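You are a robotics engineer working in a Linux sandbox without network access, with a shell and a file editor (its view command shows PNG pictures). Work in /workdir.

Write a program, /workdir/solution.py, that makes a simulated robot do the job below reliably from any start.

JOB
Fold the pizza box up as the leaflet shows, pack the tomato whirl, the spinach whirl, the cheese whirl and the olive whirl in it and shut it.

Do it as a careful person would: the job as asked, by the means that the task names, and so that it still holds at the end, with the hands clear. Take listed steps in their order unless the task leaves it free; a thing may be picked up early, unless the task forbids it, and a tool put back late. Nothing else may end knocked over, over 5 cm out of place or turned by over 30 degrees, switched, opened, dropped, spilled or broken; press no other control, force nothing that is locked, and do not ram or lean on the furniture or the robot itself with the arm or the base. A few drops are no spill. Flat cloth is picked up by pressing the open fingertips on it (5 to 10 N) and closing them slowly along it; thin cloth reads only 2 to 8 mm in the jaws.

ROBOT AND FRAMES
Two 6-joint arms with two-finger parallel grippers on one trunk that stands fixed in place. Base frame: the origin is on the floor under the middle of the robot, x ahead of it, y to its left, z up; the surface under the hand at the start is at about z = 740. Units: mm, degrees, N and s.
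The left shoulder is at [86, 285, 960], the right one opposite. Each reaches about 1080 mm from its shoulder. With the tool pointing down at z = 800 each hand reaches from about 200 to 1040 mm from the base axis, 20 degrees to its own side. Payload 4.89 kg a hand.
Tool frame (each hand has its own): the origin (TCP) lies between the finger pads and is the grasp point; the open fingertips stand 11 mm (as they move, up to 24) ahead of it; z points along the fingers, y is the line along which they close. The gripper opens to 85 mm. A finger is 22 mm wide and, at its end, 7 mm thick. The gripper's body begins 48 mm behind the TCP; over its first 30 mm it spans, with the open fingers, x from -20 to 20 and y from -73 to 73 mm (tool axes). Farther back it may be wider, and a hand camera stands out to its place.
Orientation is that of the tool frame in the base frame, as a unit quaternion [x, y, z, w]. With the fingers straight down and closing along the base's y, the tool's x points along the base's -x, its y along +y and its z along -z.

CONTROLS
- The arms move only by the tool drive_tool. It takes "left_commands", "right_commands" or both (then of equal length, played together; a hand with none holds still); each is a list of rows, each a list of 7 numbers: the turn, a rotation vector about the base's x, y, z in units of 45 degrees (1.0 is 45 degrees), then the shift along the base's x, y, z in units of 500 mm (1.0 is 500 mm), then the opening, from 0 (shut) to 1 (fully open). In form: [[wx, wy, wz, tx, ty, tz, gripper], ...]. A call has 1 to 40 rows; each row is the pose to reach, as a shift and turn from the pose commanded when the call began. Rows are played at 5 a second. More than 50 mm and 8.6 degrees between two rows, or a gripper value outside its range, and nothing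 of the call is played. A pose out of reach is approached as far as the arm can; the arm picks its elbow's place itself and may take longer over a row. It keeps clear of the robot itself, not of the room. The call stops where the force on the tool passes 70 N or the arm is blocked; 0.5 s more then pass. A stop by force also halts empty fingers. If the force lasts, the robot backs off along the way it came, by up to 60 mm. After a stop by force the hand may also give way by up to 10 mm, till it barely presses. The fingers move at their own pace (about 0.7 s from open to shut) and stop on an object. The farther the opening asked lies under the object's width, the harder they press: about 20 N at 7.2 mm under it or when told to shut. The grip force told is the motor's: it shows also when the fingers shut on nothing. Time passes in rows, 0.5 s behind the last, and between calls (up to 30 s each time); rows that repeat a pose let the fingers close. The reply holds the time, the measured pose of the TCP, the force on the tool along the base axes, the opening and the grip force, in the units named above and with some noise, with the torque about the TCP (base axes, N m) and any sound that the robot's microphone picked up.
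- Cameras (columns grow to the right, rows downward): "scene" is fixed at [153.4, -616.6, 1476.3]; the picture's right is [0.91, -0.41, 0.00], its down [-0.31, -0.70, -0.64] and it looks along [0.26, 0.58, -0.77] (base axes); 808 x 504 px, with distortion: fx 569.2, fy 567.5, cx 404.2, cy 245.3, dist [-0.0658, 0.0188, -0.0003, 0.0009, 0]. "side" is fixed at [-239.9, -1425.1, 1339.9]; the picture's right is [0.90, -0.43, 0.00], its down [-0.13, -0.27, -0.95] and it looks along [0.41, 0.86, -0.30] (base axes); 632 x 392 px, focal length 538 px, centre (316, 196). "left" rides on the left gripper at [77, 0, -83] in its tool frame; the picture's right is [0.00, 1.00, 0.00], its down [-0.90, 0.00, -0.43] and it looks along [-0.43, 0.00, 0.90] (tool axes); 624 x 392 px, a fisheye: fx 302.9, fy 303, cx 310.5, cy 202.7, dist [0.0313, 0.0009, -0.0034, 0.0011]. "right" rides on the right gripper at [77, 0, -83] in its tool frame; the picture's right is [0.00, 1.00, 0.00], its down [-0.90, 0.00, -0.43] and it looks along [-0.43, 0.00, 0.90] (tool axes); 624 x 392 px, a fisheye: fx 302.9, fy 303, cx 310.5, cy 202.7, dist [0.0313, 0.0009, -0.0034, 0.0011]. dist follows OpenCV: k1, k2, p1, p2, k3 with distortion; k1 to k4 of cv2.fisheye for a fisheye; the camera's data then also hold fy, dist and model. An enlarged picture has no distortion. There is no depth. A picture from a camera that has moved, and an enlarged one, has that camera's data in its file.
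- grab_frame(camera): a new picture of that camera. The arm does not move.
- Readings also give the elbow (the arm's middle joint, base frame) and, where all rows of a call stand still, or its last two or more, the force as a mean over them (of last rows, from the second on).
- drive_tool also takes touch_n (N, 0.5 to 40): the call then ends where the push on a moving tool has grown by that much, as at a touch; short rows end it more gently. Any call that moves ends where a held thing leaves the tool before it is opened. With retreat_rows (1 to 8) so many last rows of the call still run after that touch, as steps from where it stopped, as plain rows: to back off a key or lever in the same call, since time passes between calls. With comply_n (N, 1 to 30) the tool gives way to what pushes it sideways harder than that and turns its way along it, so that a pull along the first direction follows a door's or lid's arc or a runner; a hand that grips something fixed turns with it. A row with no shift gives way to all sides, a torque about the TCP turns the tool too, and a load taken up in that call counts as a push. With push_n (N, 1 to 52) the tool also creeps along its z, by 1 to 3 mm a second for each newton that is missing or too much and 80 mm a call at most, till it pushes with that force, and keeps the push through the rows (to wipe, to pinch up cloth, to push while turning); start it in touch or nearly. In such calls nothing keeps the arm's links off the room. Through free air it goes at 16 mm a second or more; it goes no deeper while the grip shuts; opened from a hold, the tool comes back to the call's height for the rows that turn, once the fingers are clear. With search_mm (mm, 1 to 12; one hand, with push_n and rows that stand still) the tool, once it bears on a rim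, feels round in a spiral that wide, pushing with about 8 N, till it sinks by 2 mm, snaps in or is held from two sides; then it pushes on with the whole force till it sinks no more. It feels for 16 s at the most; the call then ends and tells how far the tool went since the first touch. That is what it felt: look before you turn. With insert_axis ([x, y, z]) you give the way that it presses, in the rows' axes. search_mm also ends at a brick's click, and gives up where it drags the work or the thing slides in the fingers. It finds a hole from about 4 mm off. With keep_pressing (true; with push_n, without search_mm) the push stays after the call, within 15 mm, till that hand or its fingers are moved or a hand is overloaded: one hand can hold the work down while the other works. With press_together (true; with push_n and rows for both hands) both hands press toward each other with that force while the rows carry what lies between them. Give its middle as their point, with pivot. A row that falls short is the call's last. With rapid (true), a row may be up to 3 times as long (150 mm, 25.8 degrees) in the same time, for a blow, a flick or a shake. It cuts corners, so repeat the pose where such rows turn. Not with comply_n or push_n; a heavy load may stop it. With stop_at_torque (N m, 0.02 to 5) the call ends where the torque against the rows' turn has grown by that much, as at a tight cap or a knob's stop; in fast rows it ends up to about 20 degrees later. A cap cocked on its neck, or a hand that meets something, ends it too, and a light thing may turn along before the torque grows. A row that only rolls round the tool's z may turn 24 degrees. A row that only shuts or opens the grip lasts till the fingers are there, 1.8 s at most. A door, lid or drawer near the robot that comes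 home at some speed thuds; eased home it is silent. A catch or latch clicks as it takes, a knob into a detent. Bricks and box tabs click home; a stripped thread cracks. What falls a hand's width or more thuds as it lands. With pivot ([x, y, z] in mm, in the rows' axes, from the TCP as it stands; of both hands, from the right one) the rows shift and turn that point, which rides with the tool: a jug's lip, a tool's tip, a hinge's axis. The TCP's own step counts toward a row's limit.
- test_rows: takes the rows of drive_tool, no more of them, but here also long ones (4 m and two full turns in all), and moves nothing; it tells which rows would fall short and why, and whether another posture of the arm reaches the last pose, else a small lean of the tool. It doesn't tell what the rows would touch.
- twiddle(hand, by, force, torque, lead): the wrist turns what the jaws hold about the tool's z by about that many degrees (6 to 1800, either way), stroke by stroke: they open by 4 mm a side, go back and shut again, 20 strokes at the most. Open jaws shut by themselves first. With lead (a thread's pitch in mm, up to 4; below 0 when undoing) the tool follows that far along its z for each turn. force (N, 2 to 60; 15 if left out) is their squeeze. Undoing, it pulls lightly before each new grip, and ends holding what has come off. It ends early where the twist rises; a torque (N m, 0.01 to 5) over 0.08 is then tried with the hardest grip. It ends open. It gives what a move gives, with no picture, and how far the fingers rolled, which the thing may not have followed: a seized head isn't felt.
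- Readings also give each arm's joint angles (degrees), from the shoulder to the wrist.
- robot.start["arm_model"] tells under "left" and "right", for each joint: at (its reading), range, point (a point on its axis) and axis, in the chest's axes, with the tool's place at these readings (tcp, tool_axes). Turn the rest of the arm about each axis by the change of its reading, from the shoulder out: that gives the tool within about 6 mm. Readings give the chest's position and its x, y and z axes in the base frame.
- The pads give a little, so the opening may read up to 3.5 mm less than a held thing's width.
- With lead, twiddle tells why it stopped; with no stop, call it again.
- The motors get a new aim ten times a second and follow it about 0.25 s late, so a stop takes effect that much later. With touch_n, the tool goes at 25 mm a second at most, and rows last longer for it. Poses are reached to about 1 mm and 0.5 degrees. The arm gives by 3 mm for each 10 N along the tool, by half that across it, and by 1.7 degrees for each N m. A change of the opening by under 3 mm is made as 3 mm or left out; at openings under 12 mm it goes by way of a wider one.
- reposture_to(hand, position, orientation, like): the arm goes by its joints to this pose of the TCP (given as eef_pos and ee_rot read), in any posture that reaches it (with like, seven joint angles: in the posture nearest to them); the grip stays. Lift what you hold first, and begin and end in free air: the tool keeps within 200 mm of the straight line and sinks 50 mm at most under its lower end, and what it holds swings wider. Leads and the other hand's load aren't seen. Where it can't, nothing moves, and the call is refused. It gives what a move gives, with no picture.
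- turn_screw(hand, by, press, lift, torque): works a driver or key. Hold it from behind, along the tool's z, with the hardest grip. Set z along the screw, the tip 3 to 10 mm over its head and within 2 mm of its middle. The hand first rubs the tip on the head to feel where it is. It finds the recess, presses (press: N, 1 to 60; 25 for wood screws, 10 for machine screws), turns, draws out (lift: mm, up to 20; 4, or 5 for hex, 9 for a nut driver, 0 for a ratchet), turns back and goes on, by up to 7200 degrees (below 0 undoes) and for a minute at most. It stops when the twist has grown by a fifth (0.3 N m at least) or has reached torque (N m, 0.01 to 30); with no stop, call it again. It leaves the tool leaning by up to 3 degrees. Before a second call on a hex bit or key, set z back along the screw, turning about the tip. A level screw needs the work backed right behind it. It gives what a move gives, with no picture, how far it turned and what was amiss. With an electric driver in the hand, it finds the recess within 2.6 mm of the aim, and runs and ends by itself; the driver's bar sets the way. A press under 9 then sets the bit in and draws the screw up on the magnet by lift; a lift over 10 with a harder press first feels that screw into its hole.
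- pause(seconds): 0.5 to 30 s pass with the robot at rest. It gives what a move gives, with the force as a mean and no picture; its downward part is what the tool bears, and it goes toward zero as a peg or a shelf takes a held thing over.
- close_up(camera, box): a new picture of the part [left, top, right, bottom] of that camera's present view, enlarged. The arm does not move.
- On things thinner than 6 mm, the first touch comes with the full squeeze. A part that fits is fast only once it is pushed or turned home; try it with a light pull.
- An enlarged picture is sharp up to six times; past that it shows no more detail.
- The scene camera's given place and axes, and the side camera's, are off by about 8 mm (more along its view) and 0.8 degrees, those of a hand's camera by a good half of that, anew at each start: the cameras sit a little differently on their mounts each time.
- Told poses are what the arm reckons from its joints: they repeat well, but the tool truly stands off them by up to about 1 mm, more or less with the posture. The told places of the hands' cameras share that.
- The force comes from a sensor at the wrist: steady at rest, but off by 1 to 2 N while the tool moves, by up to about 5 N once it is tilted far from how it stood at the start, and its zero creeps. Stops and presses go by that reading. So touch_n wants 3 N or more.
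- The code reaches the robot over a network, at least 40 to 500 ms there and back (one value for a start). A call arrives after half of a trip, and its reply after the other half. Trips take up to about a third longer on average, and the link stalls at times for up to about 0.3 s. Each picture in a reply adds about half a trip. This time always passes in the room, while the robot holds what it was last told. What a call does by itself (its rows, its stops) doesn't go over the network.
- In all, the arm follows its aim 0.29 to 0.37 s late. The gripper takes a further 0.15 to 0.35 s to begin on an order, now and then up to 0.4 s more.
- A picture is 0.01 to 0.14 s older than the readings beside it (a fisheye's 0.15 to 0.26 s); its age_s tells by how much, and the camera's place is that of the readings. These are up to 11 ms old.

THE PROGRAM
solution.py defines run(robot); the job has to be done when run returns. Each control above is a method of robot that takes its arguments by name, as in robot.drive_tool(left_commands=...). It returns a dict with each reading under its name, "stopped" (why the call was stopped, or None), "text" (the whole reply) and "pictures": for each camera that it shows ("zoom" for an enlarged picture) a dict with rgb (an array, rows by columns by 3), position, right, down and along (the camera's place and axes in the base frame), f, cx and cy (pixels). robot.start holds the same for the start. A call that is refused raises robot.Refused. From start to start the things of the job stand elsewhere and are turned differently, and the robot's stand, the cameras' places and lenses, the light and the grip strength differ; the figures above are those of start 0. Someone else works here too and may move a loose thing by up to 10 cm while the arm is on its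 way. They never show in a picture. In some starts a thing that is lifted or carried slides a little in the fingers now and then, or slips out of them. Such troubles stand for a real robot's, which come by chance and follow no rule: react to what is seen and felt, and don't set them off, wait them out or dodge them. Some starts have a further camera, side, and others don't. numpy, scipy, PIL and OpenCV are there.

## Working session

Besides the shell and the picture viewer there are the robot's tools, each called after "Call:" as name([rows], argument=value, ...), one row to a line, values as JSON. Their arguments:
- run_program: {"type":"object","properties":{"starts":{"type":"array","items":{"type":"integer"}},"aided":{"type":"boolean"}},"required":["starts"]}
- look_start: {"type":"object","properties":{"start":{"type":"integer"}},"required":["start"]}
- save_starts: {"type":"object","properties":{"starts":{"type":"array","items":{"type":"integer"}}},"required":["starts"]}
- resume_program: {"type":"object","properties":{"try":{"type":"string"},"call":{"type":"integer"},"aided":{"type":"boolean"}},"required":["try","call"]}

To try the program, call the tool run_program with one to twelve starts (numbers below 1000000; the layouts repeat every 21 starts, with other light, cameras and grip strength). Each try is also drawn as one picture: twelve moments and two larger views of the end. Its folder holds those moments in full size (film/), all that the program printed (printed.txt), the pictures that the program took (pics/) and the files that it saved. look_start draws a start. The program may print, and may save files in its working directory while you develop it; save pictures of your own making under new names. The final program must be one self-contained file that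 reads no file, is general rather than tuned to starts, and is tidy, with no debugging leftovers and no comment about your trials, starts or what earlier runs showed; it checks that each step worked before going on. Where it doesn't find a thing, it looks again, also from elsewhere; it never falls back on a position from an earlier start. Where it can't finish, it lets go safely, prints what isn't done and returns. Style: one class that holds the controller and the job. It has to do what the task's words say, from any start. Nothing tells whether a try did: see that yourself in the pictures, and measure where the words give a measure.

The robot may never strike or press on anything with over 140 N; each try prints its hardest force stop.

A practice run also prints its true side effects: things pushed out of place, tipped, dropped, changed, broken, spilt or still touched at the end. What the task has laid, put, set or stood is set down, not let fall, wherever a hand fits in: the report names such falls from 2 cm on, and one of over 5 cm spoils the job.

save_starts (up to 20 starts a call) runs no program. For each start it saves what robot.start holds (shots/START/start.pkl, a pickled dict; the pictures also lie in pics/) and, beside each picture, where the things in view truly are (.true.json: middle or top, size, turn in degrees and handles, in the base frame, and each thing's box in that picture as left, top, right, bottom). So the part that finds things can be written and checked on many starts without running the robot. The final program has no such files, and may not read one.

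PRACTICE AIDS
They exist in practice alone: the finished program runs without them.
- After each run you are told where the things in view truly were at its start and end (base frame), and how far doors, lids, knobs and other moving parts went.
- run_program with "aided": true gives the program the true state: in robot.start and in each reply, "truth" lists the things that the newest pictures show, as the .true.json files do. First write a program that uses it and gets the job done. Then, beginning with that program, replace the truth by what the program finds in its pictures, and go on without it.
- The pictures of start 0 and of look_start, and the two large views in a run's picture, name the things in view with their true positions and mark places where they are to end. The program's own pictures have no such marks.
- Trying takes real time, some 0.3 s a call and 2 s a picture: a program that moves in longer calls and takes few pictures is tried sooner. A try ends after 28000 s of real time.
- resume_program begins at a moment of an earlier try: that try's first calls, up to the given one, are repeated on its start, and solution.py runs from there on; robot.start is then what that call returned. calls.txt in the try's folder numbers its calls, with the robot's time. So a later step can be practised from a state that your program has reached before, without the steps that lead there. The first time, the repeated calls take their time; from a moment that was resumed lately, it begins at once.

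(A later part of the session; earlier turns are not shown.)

```bash
cd /workdir && cat runs/046_start5/printed.txt | cut -c1-260
```

```text
 fit#9 0.99 [621.7 -59.1  -4.1] err [ 0.4  0.2 -0.5]  t26
 whirls#11 tomato [0.5 1.7] spinach [ 1.  -0.3] cheese [3.  0.7] olive [ 2.  -0.3]
edge [  0.  380.2] place [505.2   0.9   0. ] mounts [ 0.2 -4.7 -3.9 -0.1  0.   0.5] [ 4.3  0.6 -4.  -0.6  0.1  0.7]
STEP drag #11 left_swing=0 right_swing=0 t37
 fit#14 0.95 [621.6 -59.   -4.1] err [ 0.4  0.2 -0.4]  t44
  #15 l [-1.2  0.5 -0.1] [ 1.4 -3.6 12.8] r [-1.  -0.1 -0.2] [-1.9  0.9 14. ]  [ 0.4  0.2 -0.4]
 fit#19 0.97 [526.1  -6.7  -0.8] err [ 0.4  0.7 -0.4]  t54
STEP drag #19 left_swing=0 right_swing=0 t54
 fit#22 0.94 [525.8  -6.8  -0.7] err [ 0.1  0.5 -0.5]  t58
  #23 l [-1.3  0.2 -0.1] [-2.  -1.5 14.2] r [-1.2  0.7 -0.2] [-1.7  0.1 13.5]  [ 0.1  0.5 -0.5]
 fit#27 0.98 [508.9  -0.6  -0.3] err [-0.   0.6 -0.3]  t67
STEP far side #27 hand=left lean=0 swing=0 t67
 fit#30 0.93 [508.3   0.   -0.3] err [-0.5  1.2 -0.3]  t71
  #31 r [-1.8 -0.2 -0. ] [-4.3 -0.4 50.3]  [-0.5  1.2 -0.3]
 fit#33 0.87 [508.9  -0.2  -0.3] err [ 0.1  1.  -0.3]  t75
  #35 l [-1.9 -0.   0.5] [-2.9 -0.5  4.1]  [ 0.1  1.  -0.3]
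  #36 l [-6.9 -0.9  2.1] [4.1 0.2 8.2]  [ 0.1  1.  -0.3]
  #38 l [-2.1  0.5 -1.3] [-0.8 -0.7  0.2]  [-2.3  1.4 -0.4]
  #39 l [ 0.3  0.3 -0.5] [-1.  -0.6 -0.2]  [-2.3  1.4 -0.4]
 fit#42 0.91 [511.6  -0.5  -0.3] err [ 0.4  1.1 -0.4] fs=-2/0 t102
STEP far side #42 hand=left lean=0 swing=0 t102
  #44 l [-0.4 -0.1  0.2] [-2.9 -0.9  4.8]  [ 0.4  1.1 -0.4]
  #45 l [-1.5 -0.3 -0. ] [16.2  0.5  1. ]  [ 0.4  1.1 -0.4]
  #47 l [-0.4 -0.1  0.1] [ 2.2 -1.5  4.9] fs=137 ffe=-5 fbe=-5 [ 0.8  0.9 -0.4]
  #48 l [ 0.1  0.2 -0.5] [-0.1 -0.6 -1.1] fs=76 ffe=-1 fbe=-1 [ 0.8  0.9 -0.4]
 fit#51 0.84 [510.9  -0.3  -0.1] err [ 0.1  1.1 -0.3] fs=77/76 t128
STEP near side #51 hand=right lean=0 swing=0 t128
 fit#54 0.97 [509.2  -1.9  -0.2] err [ 0.4  0.1 -0.2] fs=77/76 t134
  #55 l [-1.6  0.6  0.2] [-4.7 -1.1 52.2]  [ 0.4  0.1 -0.2]
 fit#57 0.94 [509.3  -1.7  -0.3] err [ 0.5  0.5 -0.3] fs=75/76 t138
  #59 r [ 0.5 -0.2 -1.7] [-0.3 -0.7 -0.1]  [ 0.5  0.5 -0.3]
  #60 r [ 0.2 -0.3  0.3] [-22.    0.2   1.6]  [ 0.5  0.5 -0.3]
  #62 r [0.7 0.1 0.4] [-3.4 -0.5  4.6] ns=138 nfe=-6 nbe=-6 [-0.1  0.5 -0.5]
  #63 r [ 0.7 -0.4 -1. ] [-0.6 -0.5 -0.3] ns=76 nfe=-1 nbe=-1 [-0.1  0.5 -0.5]
 fit#66 0.93 [509.8  -1.7  -0.1] err [ 0.4  0.5 -0.3] fs=74/76 ns=76/76 t165
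STEP far back ear #66 lean=0 swing=0 t165
  #69 r [ 0.4 -0.1 -0.2] [-0.9 -1.   0.4] fbe=154 [ 0.4  0.5 -0.3]
  #70 r [ 0.2  0.3 -0.3] [-0.1 -0.5  0. ] fbe=90 [ 0.4  0.5 -0.3]
 fit#73 0.93 [509.8  -1.6  -0.2] err [ 0.4  0.6 -0.3] fs=74/76 fbe=89/90 ns=76/76 t184
STEP near back ear #73 lean=0 swing=0 t184
  #76 r [ 0.4 -0.4 -0.2] [ 0.4 -0.3  0.3] ns=78 nbe=153 [ 0.2  0.6 -0.3]
  #77 r [-0.3 -0.8 -0.4] [-0.2 -0.3  0.1] nbe=90 [ 0.2  0.6 -0.3]
 fit#80 0.93 [510.1  -1.8  -0.1] err [ 0.5  0.3 -0.3] fs=73/76 fbe=89/90 ns=78/77 nbe=87/90 t203
STEP far front ear #80 lean=0 swing=0 t203
 fit#83 0.92 [508.   -0.4   0.1] err [-0.4  1.  -0.3] fs=78/76 fbe=89/90 ns=78/77 nbe=87/90 t208
  #84 r [-1.3 -0.6 -0.2] [-5.4 -0.3 52.7]  [-0.4  1.  -0.3]
 fit#86 0.86 [508.4  -1.    0. ] err [ 0.   0.4 -0.3] fs=75/76 fbe=89/90 ns=78/77 nbe=87/90 t212
  #89 l [ 0.1 -0.4  0. ] [-1.1  0.   0.5] fs=80 ffe=140 [-0.2  0.4 -0.3]
  #90 l [-0.2 -0.3  0.3] [-0.6 -0.6 -1. ] ffe=81 [-0.2  0.4 -0.3]
 fit#93 0.86 [508.8  -1.2  -0. ] err [ 0.2  0.2 -0.4] fs=77/78 ffe=84/81 fbe=89/90 ns=78/77 nbe=87/90 t232
STEP near front ear #93 lean=0 swing=0 t232
  #96 l [0.2 0.1 0.1] [ 0.  -0.6  0.5] ns=81 nfe=138 [-0.   0.2 -0.5]
  #97 l [-0.3 -0.2 -0.4] [-0.1 -0.5 -0.4] ns=77 nfe=80 [-0.2  0.2 -0.5]
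 fit#100 0.87 [509.   -1.8   0.1] err [-0.2 -0.4 -0.5] fs=78/78 ffe=84/81 fbe=89/90 ns=78/77 nfe=83/80 nbe=87/90 t250
STEP front wall #100 flank=near lean=0 swing=0 t250
 fit#103 0.95 [506.9  -0.7   0.2] err [-0.9  1.3 -0.5] fs=80/78 ffe=84/81 fbe=89/90 ns=78/77 nfe=84/80 nbe=87/90 t254
  #104 r [-1.4 -1.   0.1] [-3.5 -0.3 50.5]  [-0.7  1.5 -0.3]
 fit#106 0.95 [507.1  -1.    0.1] err [-0.5  1.2 -0.4] fs=85/78 ffe=84/81 fbe=89/90 ns=78/77 nfe=84/80 nbe=87/90 t258
  #108 l [-0.6 -0.1  0. ] [-0.2 -0.3  4.1]  [-0.7  1.4 -0.4]
  #109 l [ 1.2 -0.4 -0. ] [-8.2 -1.2  0.1]  [-0.7  1.4 -0.4]
  #111 l [-1.  -0.9 -0.5] [-11.9   1.4  -0.2] fw=90 wt=4 iw=2 ffe=90 nfe=90 [-1.1  1.   0.1]
  #112 l [-0.2 -0.8  0. ] [-0.3 -0.3  0.2] fw=48 wt=1 ffe=81 nfe=80 [-1.1  1.   0.1]
 fit#115 0.94 [507.7  -1.5  -0.2] err [-0.5  0.5 -0.2] fw=49/48 wt=0/1 iw=0/1 fs=86/77 ffe=84/81 fbe=89/90 ns=77/77 nfe=84/80 nbe=87/90 t279
STEP inner wall #115 flank=far swing=0 t279
 fit#118 0.96 [507.1  -3.4  -0.3] err [-0.1 -0.8 -0.4] fw=48/48 wt=0/1 iw=0/1 fs=80/77 ffe=84/81 fbe=89/90 ns=77/77 nfe=84/80 nbe=87/90 t283
  #119 r [-1.6 -0.3 -0. ] [-4.2 -0.6 50. ]  [-0.3 -1.  -0.6]
 fit#121 0.91 [507.1  -3.   -0.2] err [-0.3 -0.6 -0.6] fw=48/? wt=0/1 iw=0/1 fs=77/77 ffe=84/81 fbe=89/90 ns=77/77 nfe=84/80 nbe=87/90 t287
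  #123 l [-0.5 -0.9  0.4] [-0.2 -0.8  5.5] fw=92 wt=58 iw=28 fs=84 ffe=104 ns=84 nfe=104 [-0.3 -0.6 -0.6]
  #124 r [-0.4  0.1 -0.1] [-0.3 -1.9  5. ] iw=31 [-0.5 -0.6 -0.6]
  #125 l [-0.2 -0.9 -1. ] [ 1.2 -3.4  0.6]  [-0.5 -0.6 -0.6]
  #126 l [ 0.4  0.4 -1.1] [ 1.1 16.1 12.4] r [ 0.1 -1.8  3.1] [  4.3 -25.5   7.4] wt=63 iw=112 fs=88 ffe=91 ns=88 nfe=91 [-0.5  0.6  0.1]
  #127 l [ 0.   0.1 -0.2] [ 0.4 19.4 36.1] r [0.1 0.3 2.4] [  4.6 -23.7   9.8] wt=75 iw=105 [1.9 2.  1.8]
   >> heard: click, click
  #128 l [-0.   0.3 -0.5] [-0.8 -1.2 33.5] r [-0.2  0.2 -0.3] [ 0.5 -0.5 -0.8] wt=80 iw=100 [2.1 2.  1.8]
  #129 l [ 0.2 -0.3 -0.2] [ 0.7  1.3 35.9] wt=88 iw=91 [2.1 2.2 1.8]
  #130 l [ 0.3 -0.4 -0.2] [-0.6 -1.   0.1] r [-1.  -0.  -0.5] [ 0.3 -0.7 -0.6]  [2.5 1.6 1.5]
 fit#133 0.98 [504.   -5.   -1.9] err [-0.6 -0.4 -0.2] fw=89/89 wt=91/89 iw=90/90 fs=89/? ffe=84/90 fbe=89/90 ns=91/89 nfe=84/90 nbe=87/90 t320
STEP back wall #133 flank=near lean=0 swing=0 t320
 fit#136 0.96 [504.8  -4.9  -2. ] err [ 0.2 -0.3 -0.3] fw=89/89 wt=91/89 iw=90/90 fs=89/89 ffe=84/? fbe=89/90 ns=90/89 nfe=83/90 nbe=87/90 t325
  #137 l [-1.7  0.3  0.1] [-1.8 -2.2 49.4] ffe=90 [ 0.2  0.3 -0.3]
 fit#139 0.96 [504.9  -5.2  -2.1] err [ 0.3  0.  -0.4] fw=89/89 wt=91/89 iw=90/90 fs=88/89 ffe=84/90 fbe=89/90 ns=90/89 nfe=83/90 nbe=87/90 t329
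  #141 r [-0.4  0.9 -1.3] [-0.5 -0.9 -0.5]  [ 0.1 -0.2 -0.4]
  #142 r [-0.6  0.4 -0.5] [-12.6   0.9  -0.6]  [ 0.1 -0.2 -0.4]
  #144 r [4.1 1.4 0.5] [-0.4 -0.9 -0.6] ffe=90 [ 0.3  0.  -0.4]
  #145 r [-0.4  0.4 -0.8] [-0.6 -0.2 -0.7]  [ 0.3  0.  -0.4]
 fit#148 0.96 [505.3  -5.   -2.2] err [ 0.7 -0.  -0.6] fw=89/89 wt=91/89 iw=90/90 fs=87/89 ffe=84/90 fbe=89/90 ns=89/89 nfe=83/90 nbe=87/90 t353
STEP far wing #148 hand=right lean=0 swing=0 t353
 fit#151 0.95 [504.8  -4.   -2. ] err [ 1.2 -0.3 -0.2] fw=91/? wt=92/89 iw=90/? fs=87/89 ffe=84/? fbe=90/90 ns=88/89 nfe=83/? nbe=88/90 t358
  #152 l [-1.7  0.7  0.4] [-2.7 -1.1 49.9] iw=90 [ 1.2 -0.3 -0.2]
 fit#154 0.94 [505.2  -4.1  -2.1] err [ 1.5 -0.5 -0.3] fw=91/? wt=92/? iw=90/90 fs=87/89 ffe=84/? fbe=90/90 ns=88/89 nfe=83/? nbe=89/90 t361
  #156 r [-0.1  0.2  0.2] [-2.7 -0.5  4.1]  [ 1.5 -0.5 -0.3]
  #157 r [-1.  -0.1  0.3] [16.9  0.7 -0.7]  [ 1.5 -0.5 -0.3]
  #159 r [ 1.1 -0.2  5.2] [ 2.7 -0.5 12. ] fw=93 [ 1.2 -0.5 -0.2]
  #160 r [-0.1  0.2 -0.2] [-0.8 -0.2 -1.2] fw=44 [ 1.2 -0.5 -0.2]
 fit#163 0.95 [505.5  -4.1  -2.2] err [ 1.3 -0.5 -0.3] fw=92/? wt=92/? iw=90/90 fs=88/89 ffe=84/? fbe=89/90 fw=46/44 ns=88/89 nfe=83/? nbe=89/89 t383
STEP near wing #163 hand=right lean=0 swing=0 t383
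  #165 r [-0.3 -0.1 -1. ] [-0.8 -0.1 -0.1]  [ 1.3 -0.5 -0.3]
  #166 r [ 0.9 -0.1 -0.2] [-19.1   0.3   1.2]  [ 1.3 -0.5 -0.3]
  #168 r [1.6 0.2 1.9] [-3.7  0.2  6.1] nw=100 [ 1.8 -0.5 -0.4]
  #169 r [-0.5  0.4 -0.5] [-0.8 -0.5 -0.3] nw=50 [ 1.6 -0.5 -0.3]
 fit#172 0.95 [505.6  -3.9  -2.2] err [ 1.7 -0.3 -0.3] fw=92/? wt=92/? iw=90/90 fs=88/89 ffe=84/? fbe=89/90 fw=47/44 ns=87/89 nfe=83/? nbe=89/89 nw=50/50 t404
STEP flap #172 hand=right lean=0 swing=0 t404
  #174 r [-0.4 -0.2 -0. ] [-2.3  0.2  4.8]  [ 1.4 -0.3 -0.3]
  #175 r [ 0.5  1.2 -0.1] [ -1.2 -18.6   0.6]  [ 1.4 -0.3 -0.3]
  #177 r [-0.6  0.2 -1.3] [ 0.1 -1.8  1. ] fla=155 [ 1.2 -0.3 -0.5]
  #178 r [-0.1 -0.2 -0.7] [-0.7 -0.4 -0.8] fla=89 [ 1.2 -0.3 -0.5]
 fit#181 0.95 [505.7  -3.7  -2.1] err [ 1.3 -0.1 -0.4] fw=91/? wt=92/? iw=90/90 fla=87/89 fs=88/89 ffe=84/? fbe=89/90 fw=47/44 ns=87/89 nfe=83/? nbe=88/89 nw=50/50 t429
STEP lid #181 flank=far swing=0 t429
 fit#184 0.97 [503.4  -2.7  -1.9] err [-0.2 -0.  -0.2] fw=90/89 wt=92/89 iw=90/90 fla=90/? fs=89/89 ffe=84/90 fbe=88/? fw=46/? ns=90/89 nfe=83/90 nbe=88/89 nw=50/50 t434
  #185 l [-1.4  0.2  0.2] [-2.2 -5.3 52.2] fbe=90 [-0.2 -0.1 -0.2]
 fit#187 0.94 [503.7  -2.5  -2.1] err [ 0.1  0.1 -0.4] fw=89/89 wt=92/89 iw=90/90 fla=90/? fs=87/89 ffe=83/90 fbe=88/90 fw=46/? ns=90/89 nfe=82/90 nbe=88/89 nw=50/? t438
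  #189 r [1.1 0.2 2.3] [-0.6  0.4  6.4] o45.6 g0.2 fla=89 [ 0.1  0.1 -0.4]
  #190 r [ 0.2 -0.   0.8] [ 0.  -0.5  0.7] o2.9 g24.3 fw=60 [ 0.1  0.1 -0.4]
  #192 r [-0.2 -1.9  1.9] [-0.2 -4.1  3.7] o3.1 g24.7 lid=-2 fbe=90 fw=75 [-0.2 -0.1 -0.2]
  #193 r [-0.2  1.2 -0.6] [-1.8  3.6 -1.7] o3.1 g25.2 lid=19 fs=89 fw=60 [-0.1 -0.1 -0.2]
  #194 r [ 0.1  0.4 -0.4] [-2.1 -0.3 -0.1] o44.9 g0.1 fw=49 nbe=90 [-0.  -0.4  0.1]
 fit#197 0.95 [503.3  -2.   -2.2] err [-0.5  0.2 -0.1] fw=89/89 wt=91/89 iw=90/91 bw=40/41 lid=13/? fla=90/89 fs=89/89 ffe=82/90 fbe=88/? fw=47/? ns=91/89 nfe=82/90 nbe=88/90 nw=50/? t468
 whirls#199 tomato [1.9 0.4] spinach [ 2.4 -1.6] cheese [ 2.9 -0.6]
STEP tomato #199 hand=left azimuth=165 lean=0 turned=45 t474
  #201 l [-0.2  0.2  0.2] [ 0.2 -1.   0.7] o68.4 g0.1  
  #202 l [-0.2  0.1  0.7] [ 0.  -0.8  3. ] o47.5 g3.5  
  #203 l [-0.4  0.1  0.3] [-0.3 -0.4 -0.8] o47.5 g2.2  
  #204 l [-0.2  0.   0.1] [-0.3 -0.5  0.4] o47.5 g2.5 bw=41 fs=89 fbe=90 ns=89 nbe=90 [ 1.1 -0.4 -0.3]
  #205 l [0.3 0.1 0.6] [-0.2 -0.5  0. ] o47.5 g2.6 fw=89 nfe=90 [ 1.1 -0.4 -0.3]
  #206 l [-0.3  0.3 -0.3] [-0.5 -0.9  0.1] o60.0 g0.1 lid=11 fw=49 [ 1.1 -0.4 -0.3]
 whirls#208 tomato [ 1.4 -3.9] spinach [5.4 1.1]
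 whirls#210 spinach [ 2.1 -1.1] cheese [2.6 1.4] olive [1.6 0.4] tomato [-1.9  2.9]
STEP spinach #210 hand=left azimuth=180 lean=0 turned=45 t499
  #212 l [ 0.  -0.   0.5] [ 0.1 -0.5  0.1] o68.8 g0.0 fs=89 [ 1.  -0.3 -0.5]
  #213 l [-0.1 -0.   0.8] [ 0.4 -0.5  2.7] o46.8 g3.0  [ 1.  -0.3 -0.5]
  #214 l [-0.5 -0.1  0.4] [-0.8 -0.8 -0.5] o46.8 g2.4  [ 1.  -0.3 -0.5]
  #215 l [ 0.  -0.6 -0.2] [ 0.  -0.7  0.5] o46.8 g2.5 bw=41 fbe=90 ns=89 nbe=90 [ 1.1 -0.4 -0.3]
  #216 l [-0.5 -0.2  0.1] [ 0.1 -0.8 -0.3] o46.8 g2.4 fw=89 ffe=90 [ 1.1 -0.4 -0.3]
  #217 l [-0.3 -0.3  0.3] [-0.2 -0.8  0.7] o60.0 g0.1 lid=11 nw=50 [ 1.1 -0.4 -0.3]
 whirls#219 spinach [ 1.1 -2.6] tomato [ 0.1 -2.1]
 whirls#221 cheese [1.6 0.3] olive [ 0.6 -0.7]
STEP cheese #221 hand=left azimuth=165 lean=0 turned=45 t523
  #223 l [-0.2 -0.2  0.3] [-0.3 -0.6  0.3] o68.4 g0.0 iw=91 [ 1.3 -0.3 -0.2]
  #224 l [-0.3 -0.3  1. ] [-0.3 -1.   2.5] o46.8 g3.8  [ 1.3 -0.3 -0.2]
  #225 l [-0.3 -0.4  0.1] [-0.7 -0.5 -0.2] o46.8 g3.0  [ 1.3 -0.3 -0.2]
  #226 l [ 0.3 -0.5  0.1] [-0.4 -0.4  0.1] o46.8 g2.6 fs=89 fbe=90 ns=89 nfe=90 nbe=90 [ 1.1 -0.4 -0.3]
  #227 l [ 0.  -0.   0.1] [-0.8 -0.6  0.5] o46.8 g2.5  [ 1.1 -0.4 -0.3]
  #228 l [-0.3 -0.  -0.1] [-0.7 -1.2 -0.6] o60.0 g0.0  [ 1.1 -0.4 -0.3]
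 whirls#230 cheese [ 3.  -2.1] spinach [ 1.5 -2.1] tomato [ 0.5 -3.1]
 whirls#232 olive [ 1.1 -1. ] cheese [3.1 7. ]
STEP olive #232 hand=left azimuth=180 lean=0 turned=45 t547
  #234 l [0.1 0.2 0.4] [ 0.2 -0.6  0.2] o68.4 g0.1  
  #235 l [-0.2  0.1  1.3] [-0.6 -0.2  4. ] o48.0 g3.1  
  #236 l [-0.1  0.1  0.2] [ 0.  -0.8 -0.8] o47.5 g2.3  
  #237 l [ 0.1 -0.   0.7] [-0.4 -0.7  0.1] o47.5 g2.1 bw=41 fs=89 fbe=90 ns=89 nfe=90 nbe=90 [ 1.1 -0.4 -0.3]
  #238 l [-0.2  0.1  0.5] [-0.7 -0.5 -0.3] o47.5 g2.4  [ 1.1 -0.4 -0.3]
  #239 l [-0.5  0.3  0.2] [ 0.2 -0.4  0.2] o60.0 g0.0  [ 1.1 -0.4 -0.3]
 whirls#241 olive [ 0.6 -2.5] cheese [ 3.6 -2.5] spinach [ 2.1 -2.5] tomato [ 1.1 -3.5]
 fit#244 0.97 [502.2  -1.4  -2. ] err [-0.2  0.2 -0.3] fw=90/89 wt=91/88 iw=90/91 bw=39/? lid=13/11 fla=90/89 fs=90/89 ffe=81/90 fbe=88/? fw=48/? ns=90/89 nfe=81/90 nbe=88/? nw=51/49 t570
STEP wings in #244 far=right lean=12 t570
  #246 l [-0.2  0.2 -0.2] [ 0.8 -1.7  0.4] r [-0.2  0.7 -0.2] [-1.5 -0.5  0.2]  [-0.1  0.2 -0.2]
  #247 l [0.4 0.5 0.3] [-6.2 -2.1 -0.8] r [ 0.4  0.3 -0.2] [ 5.1 -0.7  0.7] bw=39 fw=94 nw=102 [ 0.9 -0.3  0.1]
  #248 l [0.8 0.4 0.4] [-5.3 -1.8  0.5] r [-0.8  0.4  0.4] [ 3.7 -0.6  0.8] wt=88 lid=41 ffe=90 [ 2.5 -3.4 -0.6]
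  #249 l [0.6 0.2 0.6] [-3.9 -2.2 -0.2] r [-0.7  0.1  0.2] [3.8 0.  1. ] iw=91 lid=60 [ 2.2 -1.1 -1. ]
  #250 l [ 0.8 -0.1  0.4] [-3.9 -1.7  0.3] r [-0.3  0.2  0.3] [3.1 0.4 1.2] lid=66 [ 1.8 -0.4 -1.3]
  #251 l [-0.2  0.5  0.5] [-0.4 -1.6 -0.3] r [ 0.6 -0.1 -0.1] [-1.3  0.1 -0.2] fbe=90 fw=87 nw=87 [-0.5 -0.1 -1. ]
 fit#254 0.97 [502.8  -0.9  -1.3] err [ 0.2  0.4 -0.3] fw=89/89 wt=91/88 iw=90/91 bw=87/88 lid=66/66 fla=91/89 fs=90/? ffe=81/? fbe=88/90 fw=87/87 ns=90/? nfe=81/? nbe=88/90 nw=83/87 t595
STEP lid shut #254 lean=0 t595
  #256 l [-0.2  0.1 -0.9] [ 0.9 -2.9  8.9] r [0.3 0.2 0.3] [-0.5 -0.2 -0.3] fs=89 [ 0.2  0.4 -0.3]
  #257 r [ 0.1 -0.3 -0.7] [-0.3 -0.1  2.7] lid=75 fla=101 [ 0.3 -0.  -0.1]
  #258 r [-0.2 -0.6 -0.6] [-1.1 -3.   3.6] lid=82 [ 0.1 -0.2 -0.5]
  #259 l [-0.2 -0.1 -0.2] [ 0.6 -2.2  0.6] bw=90 fla=95 ns=89 [ 0.2 -0.3 -0.3]
  #261 r [-0.1 -0.2 -2.2] [-0.1 -1.1  9.7] lid=92 fla=92 [ 0.2 -0.3 -0.3]
  #262 r [ 0.1  0.1 -0.2] [-0.2 -0.1 -0.3] ffe=90 nfe=90 [ 0.1 -0.2 -0.5]
 fit#265 0.98 [502.7  -0.9  -1.3] err [-0.  -0.3 -0.3] fw=89/89 wt=91/88 iw=90/91 bw=90/90 lid=88/92 fla=90/92 fs=90/? ffe=81/90 fbe=88/? fw=87/? ns=90/? nfe=81/90 nbe=88/90 nw=84/88 t623
```

```bash
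cd /workdir && sed -n '/STEP front wall/,$p' runs/046_start0/printed.txt | cut -c1-260 | head -70; cat dev/k3.py dev/k4.py; ls runs/046_start5 runs/046_start5/film; nproc
```

```text
STEP front wall #104 flank=near lean=0 swing=0 t236
 fit#107 0.93 [ 403.  -154.5    4.3] err [-1.2  0.5  0. ] fs=80/78 ffe=82/81 fbe=88/89 ns=78/78 nfe=84/81 nbe=87/89 t239
  #108 r [-1.6 -0.3 -0.1] [-3.9  1.8 48. ]  [-1.2  0.5  0. ]
 fit#110 0.88 [ 402.7 -154.4    4.2] err [-1.5  0.6 -0.1] fs=83/78 ffe=82/81 fbe=88/89 ns=78/78 nfe=84/81 nbe=87/89 t242
  #112 l [-0.5 -0.8  0.8] [-1.   0.2  7.6]  [-1.5  0.6 -0.1]
  #113 l [ 1.8 -1.1 -0.6] [-5.3 -0.  -0.5]  [-1.7  0.6 -0.1]
  #115 l [-1.1 -1.3 -1.8] [-13.7   2.4  -0.8] fw=91 wt=4 iw=3 ffe=91 nfe=91 [-1.7  0.8 -0.1]
  #116 l [-0.3 -0.3 -0.3] [ 0.7  0.  -0.1] fw=48 wt=1 ffe=81 nfe=81 [-2.1  1.   0.3]
 fit#119 0.87 [ 403.5 -154.6    4. ] err [-1.3  0.8  0. ] fw=49/48 iw=0/1 fs=84/77 ffe=82/81 fbe=88/89 ns=78/77 nfe=83/81 nbe=87/89 t262
STEP inner wall #119 flank=near swing=0 t262
 fit#122 0.95 [ 403.3 -155.9    3.9] err [-0.7 -0.3  0. ] fw=49/48 iw=0/1 fs=79/77 ffe=82/81 fbe=88/89 ns=77/77 nfe=84/81 nbe=87/89 t266
  #123 r [-1.4  0.1 -0.5] [-1.8  0.1 48.5]  [-0.8 -0.2  0. ]
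 fit#125 0.92 [ 403.1 -156.1    3.9] err [-1.  -0.4  0. ] fw=48/? iw=0/1 fs=78/77 ffe=82/81 fbe=88/89 ns=77/77 nfe=84/81 nbe=87/89 t268
  #127 l [0.2 1.  4.1] [-0.4  8.4 15.9] fw=95 wt=37 iw=44 ffe=115 nfe=115 [-0.9 -0.3 -0.2]
  #128 r [-0.1 -0.2  1.3] [-1.8  0.   9.5] wt=39 iw=49 fs=81 ns=81 [-1.1  1.3  0. ]
  #129 l [-0.3 -0.8 -1.8] [-0.8  0.6  0.6]  [-1.1  1.3  0. ]
   >> stopped in row 11 (right hand): the force on the tool passed its limit at 74 N (the readings are from after the stop); the commanded pose is now the measured one
  #130 l [ 0.1 -0.9 -0.4] [-0.7  1.1  0.9] r [  3.6 -26.5  41.3] [ 0.8 -3.   7.9] wt=37 iw=59 [-4.9  3.5  0.7]
inner wall: stopped in row 11 (right hand): the force on the tool passed its limit at 74 N (the readings are from after the stop); the commanded pose is now the measured one
 fit#134 0.33 [ 406.4 -165.7    0.9] err [-0.7 44.1 -0.3] fw=93/53 wt=-9/22 iw=43/30 fs=84/? ffe=82/81 fbe=88/89 ns=80/80 nfe=84/82 nbe=87/89 t293
 fit#134 0.97 [ 406.3 -209.6    1. ] err [-0.8  0.2 -0.1] fw=56/53 wt=4/22 iw=46/30 fs=82/? ffe=82/81 fbe=88/89 ns=81/80 nfe=84/82 nbe=87/89 t293
STEP inner wall #134 flank=near swing=0 t293
 fit#137 0.95 [ 406.1 -210.2    1. ] err [-0.9 -0.4 -0.2] fw=56/53 wt=4/22 iw=46/30 fs=82/81 ffe=82/81 fbe=88/89 ns=81/80 nfe=84/82 nbe=87/89 t303
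  #138 r [-2.3  0.8 -0.3] [-2.1  2.3 56.1]  [-0.7  0.  -0.2]
 fit#140 0.88 [ 405.7 -210.3    1. ] err [-1.1 -0.1 -0.2] fw=55/53 wt=4/? iw=46/30 fs=81/81 ffe=82/81 fbe=88/89 ns=81/80 nfe=84/81 nbe=87/89 t306
  #142 l [0.1 0.7 2.5] [ 0.7  6.7 11.6] fw=94 wt=31 iw=53 ffe=111 nfe=113 [-1.3  0.1 -0.2]
  #143 r [-1.2  0.7  0.3] [-1.5  2.  11.7] wt=33 iw=56 [-1.1  2.1 -0.2]
  #144 l [-1.2 -0.9 -0.5] [-0.5  1.1  0.7] wt=36 [-1.3  2.3 -0.2]
   >> stopped in row 10 (right hand): the force on the tool passed its limit at 75 N (the readings are from after the stop); the commanded pose is now the measured one
  #145 l [-1.  -1.4  0.2] [-1.1  0.2  1.1] r [  2.8 -26.9  39.8] [ 0.7 -3.1  6.8] iw=64 ffe=109 ns=84 nfe=104 [-4.7  5.1  0.7]
inner wall: stopped in row 10 (right hand): the force on the tool passed its limit at 75 N (the readings are from after the stop); the commanded pose is now the measured one
 fit#149 0.36 [ 407.9 -221.    -2.3] err [ 1.3 37.3  0. ] fw=94/54 wt=-11/22 iw=41/34 fs=82/? ffe=82/81 fbe=88/89 ns=80/80 nfe=84/82 nbe=87/89 t328
 fit#149 0.97 [ 405.7 -258.    -2.2] err [-0.9  0.3  0.2] fw=56/54 wt=3/22 iw=50/34 fs=82/? ffe=82/81 fbe=88/89 ns=81/80 nfe=84/82 nbe=87/89 t328
STEP inner wall #149 flank=near swing=0 t328
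 fit#152 0.96 [ 405.7 -258.9   -2.3] err [-0.9 -0.5  0.1] fw=56/54 wt=3/22 iw=51/34 fs=82/81 ffe=82/81 fbe=88/89 ns=81/80 nfe=84/82 nbe=88/89 t339
  #153 r [-2.3  0.9 -0.3] [-2.4  1.1 54.4]  [-0.9 -0.3  0.1]
 fit#155 0.89 [ 405.5 -259.    -2.3] err [-1.1 -0.4  0.1] fw=56/53 wt=3/? iw=51/34 fs=81/81 ffe=82/81 fbe=88/89 ns=81/80 nfe=84/81 nbe=88/89 t342
  #157 l [0.1 1.6 3.9] [ 0.5  8.9 13.1] fw=96 wt=32 iw=48 fs=77 ffe=120 ns=77 nfe=126 [-1.1 -0.2 -0.1]
  #158 r [-1.7  0.8  2.9] [-4.8 -0.5 21.2] wt=29 iw=56 nfe=123 [-1.1  1.  -0.1]
  #159 l [-0.4 -0.5 -2. ] [0.1 0.9 1.1]  [-1.5  1.2 -0.3]
   >> stopped in row 8 (right hand): the force on the tool passed its limit at 76 N (the readings are from after the stop); the commanded pose is now the measured one
  #160 l [ 0.1 -0.6  0.7] [0.1 0.1 0.8] r [  3.3 -28.   45.6] [ 0.8 -2.7  7.8] nfe=114 [-5.5  6.4  0.6]
inner wall: stopped in row 8 (right hand): the force on the tool passed its limit at 76 N (the readings are from after the stop); the commanded pose is now the measured one
 fit#164 0.97 [ 409.1 -273.3   -3.3] err [-1.   0.4 -0. ] fw=57/55 wt=13/21 iw=40/34 fs=81/? ffe=82/81 fbe=88/89 ns=81/80 nfe=84/82 nbe=88/89 t364
Traceback (most recent call last):
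  File "solution.py", line 1116, in run
    Dev(robot).do_job()
    ~~~~~~~~~~~~~~~~~^^
  File "solution.py", line 1008, in do_job
    self.work(step)
    ~~~~~~~~~^^^^^^
  File "solution.py", line 969, in work
    raise Trouble(f'{step.name}: it does not stay as it should')
<run_path>.Trouble: inner wall: it does not stay as it should
def go_on(job):
    for name in ('front wall', 'inner wall', 'back wall'):
        job.work(job.steps[name])
def go_on(job):
    step = job.steps['front wall']
    plan = step.planner(job.state, hand='left', lean=0, swing=0)
    job.travel(left=job.in_base(plan.moves[0].left[0]))
    a, b = plan.moves[1].left[-1], plan.moves[2].left[0]
    mix = lambda t: a._replace(point=a.point + t * (b.point - a.point), force=a.force + t * (b.force - a.force))
    job.true_state0 = job.true_state
    old = job.go
    def go(move):
        old(move); print('      ', {SHORT[k]: v for k, v in job.true_state(job.truth).items() if k in ('front wall', 'wall top', 'inner wall')}, job.force('right'))
    job.go = go
    job.play(*plan.moves[:2], *(Move(left=[mix(t)]) for t in (0, .15, .3, .5, .75, 1)), *(Move(left=[w]) for w in plan.moves[2].left[1:6]))
runs/046_start5:
calls.txt
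film
film.png
notes.pkl
pics
printed.txt
solution.py

runs/046_start5/film:
00_0s.png
01_44s.png
02_71s.png
03_102s.png
04_134s.png
05_172s.png
06_221s.png
07_274s.png
08_343s.png
09_427s.png
10_530s.png
11_627s.png
2
```

View /workdir/m_leaf.png

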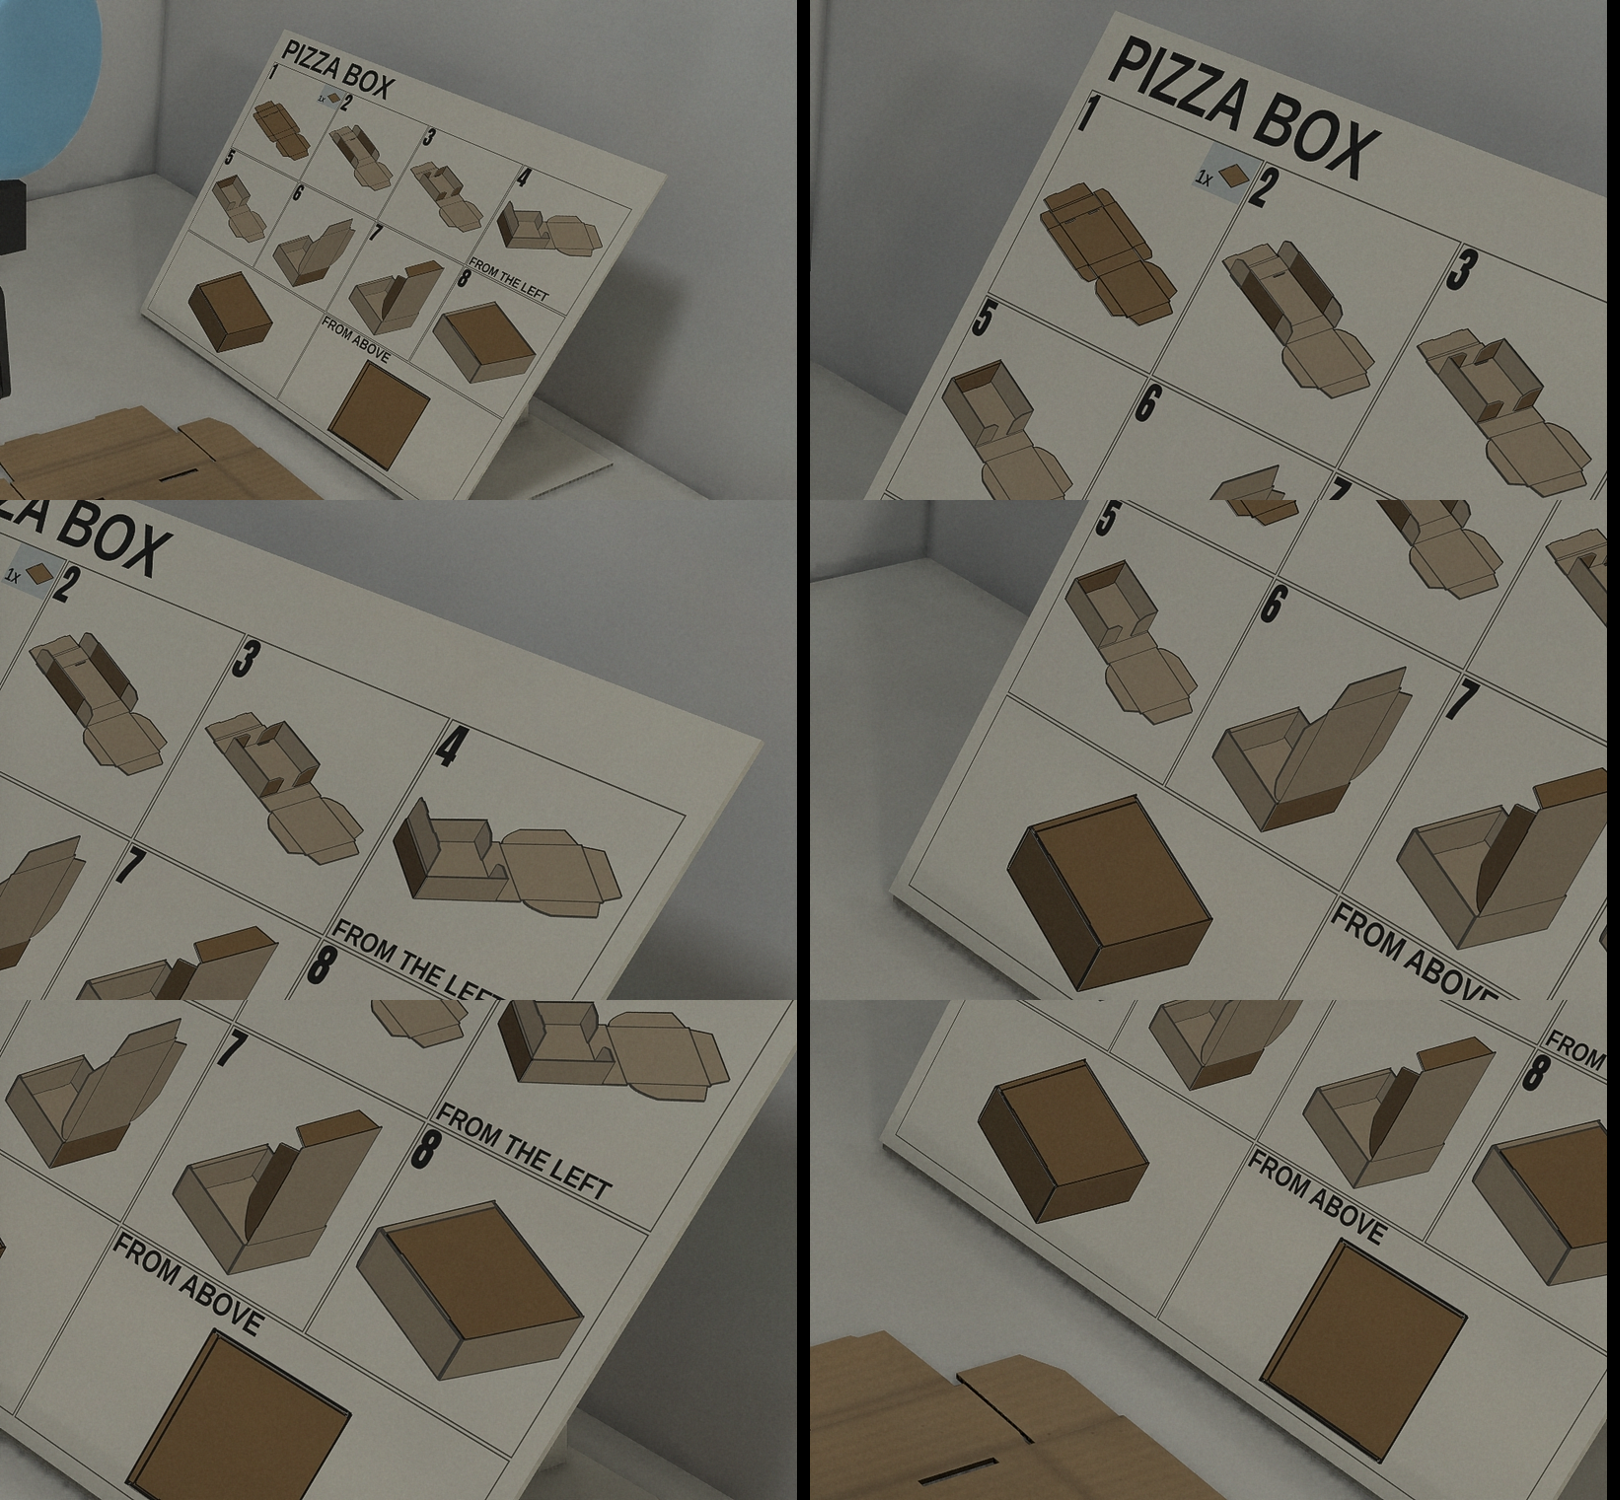

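```bash
cd /workdir && cat dev/g2.py; cat dev/h3.py; cat runs/023_start5/printed.txt | cut -c1-220 | tail -40
```

```text
class Job(Job):
    def roll(s, W=80):
        RL, RR, RB = s.tool(90, 12, 0), s.tool(-90, -15, -18), s.tool(90, 12, 0); xl, xr = 44, -44
        def Lp(y, z, f=None, step=40, at=-11): return s.P((xl, y, z), RL, (at, 5.5 * np.sign(RL[0, 1]), TIP), 0, f, step)
        def Rp(y, z, f=None, step=40): return s.P((xr, y, z), RR, (-11, 0, TIP), 0, f, step)
        s.go(left=[Lp(175, 120), Lp(175, 55)] + [Lp(88 + 103 * cd(a), 103 * sd(a) - 10) for a in range(45, 91, 9)]); s.log('up', h='left')
        s.go(left=[Lp(76, 96, (0, 3, 0), 8), Lp(58, 96, (0, 3, 3), 8), Lp(43, 96, (0, 3, 5), 6)]); s.log('over', h='left')
        c = V(86.5 + 48 * cd(W), 1.5 + 48 * sd(W))
        def E(a): return Lp(c[0] - 54.5 * sd(a), c[1] + 54.5 * cd(a) + 1.5 * sd(a), (0, -2, 4.5 / sd(a)), 6, -3)
        for a in (33, 45, 55, 65, 75, 85):
            s.go(left=[E(a)]); s.log('bend', a, h='left')
        s.go(right=[s.holder('right', 70), Rp(0, 90), Rp(58, 80), Rp(58, 60, (0, 0, 4), 6)]); s.log('take')
        s.go(right=[Rp(52, 56, (0, 0, 5), 4)], left=[Lp(35, 68)]); s.log('in')
        s.go(left=[Lp(76, 68), Lp(76, 58)]); s.go(left=[Lp(76, 51, (0, 0, 25), 3)]); s.log('top')
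def run(robot):
    d = Job(robot); d.pic('scene'); d.frame(); d.show = ['side', 'front', 'wall']
    d.cmd['right'] = d.aim('right', d.holder('right', push=(0, 0, 42)))
    d.roll()
class Job(Job):
    def roll2(s):
        RL, RR = s.tool(90, 10, 0), s.tool(-90, -12, -22); xl, xr = 42, -42
        def Lp(y, z, f=None, step=40, lean=35): return s.P((xr, y, z), s.tool(90, 0, lean), (0, 0, TIP), 0, f, step)
        def Rp(y, z, f=None, step=40): return s.P((xr, y, z), RR, (-11, 0, TIP), 0, f, step)
        s.go(right=[s.holder('right', 70), Rp(0, 90), Rp(54, 80), Rp(54, 61, (0, 0, 4), 6)]); s.log('take')
        s.go(left=[s.P((xl, 40, 72), RL), s.P((xl, 100, 78), RL), Lp(100, 72), Lp(92, 58)]); s.log('back')
        def B(a, f=6): return Rp(79.6 - 33 * cd(a) - 1.5 * sd(a), 49.5 - 33 * sd(a) + 1.5 * cd(a), (0, -f * sd(a), f * cd(a)), 6)
        s.go(left=[Lp(88.5, 54, (0, 2, 3), 4)]); s.log('top')
        for a in range(0, 91, 10):
            f = np.interp(a, (0, 40, 70, 90), (6, 12, 12, 12))
            s.go(right=[B(a, f)], left=[Lp(88, np.interp(a, (0, 40, 70), (54, 53, 50)), (0, f * sd(a), 4 + 8 * sd(a)))]); s.log('down', a)
            if np.abs(s.force('right')).max() > 35: return
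        for lean, fz in ((22, 18), (10, 25)):
            s.go(right=[B(90, 10)], left=[Lp(88, 50.5, (0, 9, fz), lean=lean)]); s.log('press', lean)
        s.go(right=[Rp(50, 20, step=10)], left=[Lp(88, 50.5, (0, 0, 25), lean=10)]); s.log('off')
        s.go(right=[Rp(20, 40)], left=[Lp(88, 51, (0, 0, 35), lean=0)]); s.log('flat')
        s.go(right=[Rp(20, 60), s.holder('right', 150)], left=[Lp(88, 70, lean=0), Lp(120, 150, lean=0)]); s.log('free'); s.pic('left'); s.pic('right')
def run(robot):
    d = Job(robot); d.pic('scene'); d.frame(); d.show = ['Lside', 'Lfront', 'wall']
    d.cmd['right'] = d.aim('right', d.holder('right', push=(0, 0, 42)))
    d.roll2()
up l [44.1 88.1 93.5] [0.1 0.5 0.1] Lfrontear=89 Lside=77 Rfrontear=89 Rside=77 frontwall=87 innerwall=4 walltop=4 box [-0.1  0.1] 0.1 t126
over l [44.  42.3 94.7] [-0.5  1.8  2.1] Lfrontear=112 Lside=77 Rfrontear=112 Rside=76 frontwall=95 innerwall=12 walltop=20 box [-0.1  0.1] 0.1 t129
bend 33 l [44.1 65.2 94.2] [-0.9 -1.8  7.2] Lfrontear=86 Lside=77 Rfrontear=86 Rside=76 frontwall=78 innerwall=15 walltop=34 box [-0.1  0.1] 0.1 t130
bend 45 l [44.2 56.9 87. ] [-0.9 -0.5  4.5] Lfrontear=86 Lside=77 Rfrontear=86 Rside=76 frontwall=77 innerwall=15 walltop=46 box [-0.1  0.1] 0.1 t131
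bend 55 l [44.4 50.5 80.4] [-0.  -1.1  5.1] Lfrontear=88 Lside=77 Rfrontear=88 Rside=77 frontwall=78 innerwall=15 walltop=54 box [-0.1  0.1] 0.1 t133
bend 65 l [44.2 45.9 73.1] [-1.6 -1.6  4.9] Lfrontear=92 Lside=79 Rfrontear=92 Rside=79 frontwall=79 innerwall=15 walltop=63 box [-0.1  0.1] 0.1 t134
bend 75 l [43.9 42.1 65. ] [-1.2 -2.8  6.2] Lfrontear=95 Lside=82 Rfrontear=96 Rside=81 frontwall=79 innerwall=17 walltop=70 box [-0.1  0.1] 0.1 t135
bend 85 l [44.2 40.5 56. ] [ 0.9 -2.6  6.3] Lfrontear=96 Lside=84 Rfrontear=96 Rside=84 frontwall=79 innerwall=27 walltop=70 box [-0.1  0.1] 0.1 t137
take l [44.4 41.4 52.8] [-0.2 -0.9  2. ] r [-43.8  58.4  58.4] [ 2.  -1.   2.4] Lfrontear=96 Lside=86 Rfrontear=96 Rside=86 frontwall=79 innerwall=27 walltop=75 box [-0.1  0.3] 0.2 t140
in l [45.  35.5 68.7] [-0.  -0.8 -0.3] r [-44.5  52.4  53.6] [ 2.1 -0.5  2.4] Lfrontear=104 Lside=88 Rfrontear=105 Rside=88 frontwall=86 innerwall=26 walltop=75 box [-0.3  0.5] 0.2 t142
top l [43.3 76.1 50.5] [-2.4  0.1 24.2] r [-45.   52.1  53.1] [ 1.7 -1.8  1.1] Lfrontear=105 Lside=90 Rfrontear=105 Rside=90 frontwall=86 innerwall=12 walltop=88 box [-0.3  0.5] 0.2 t146
```

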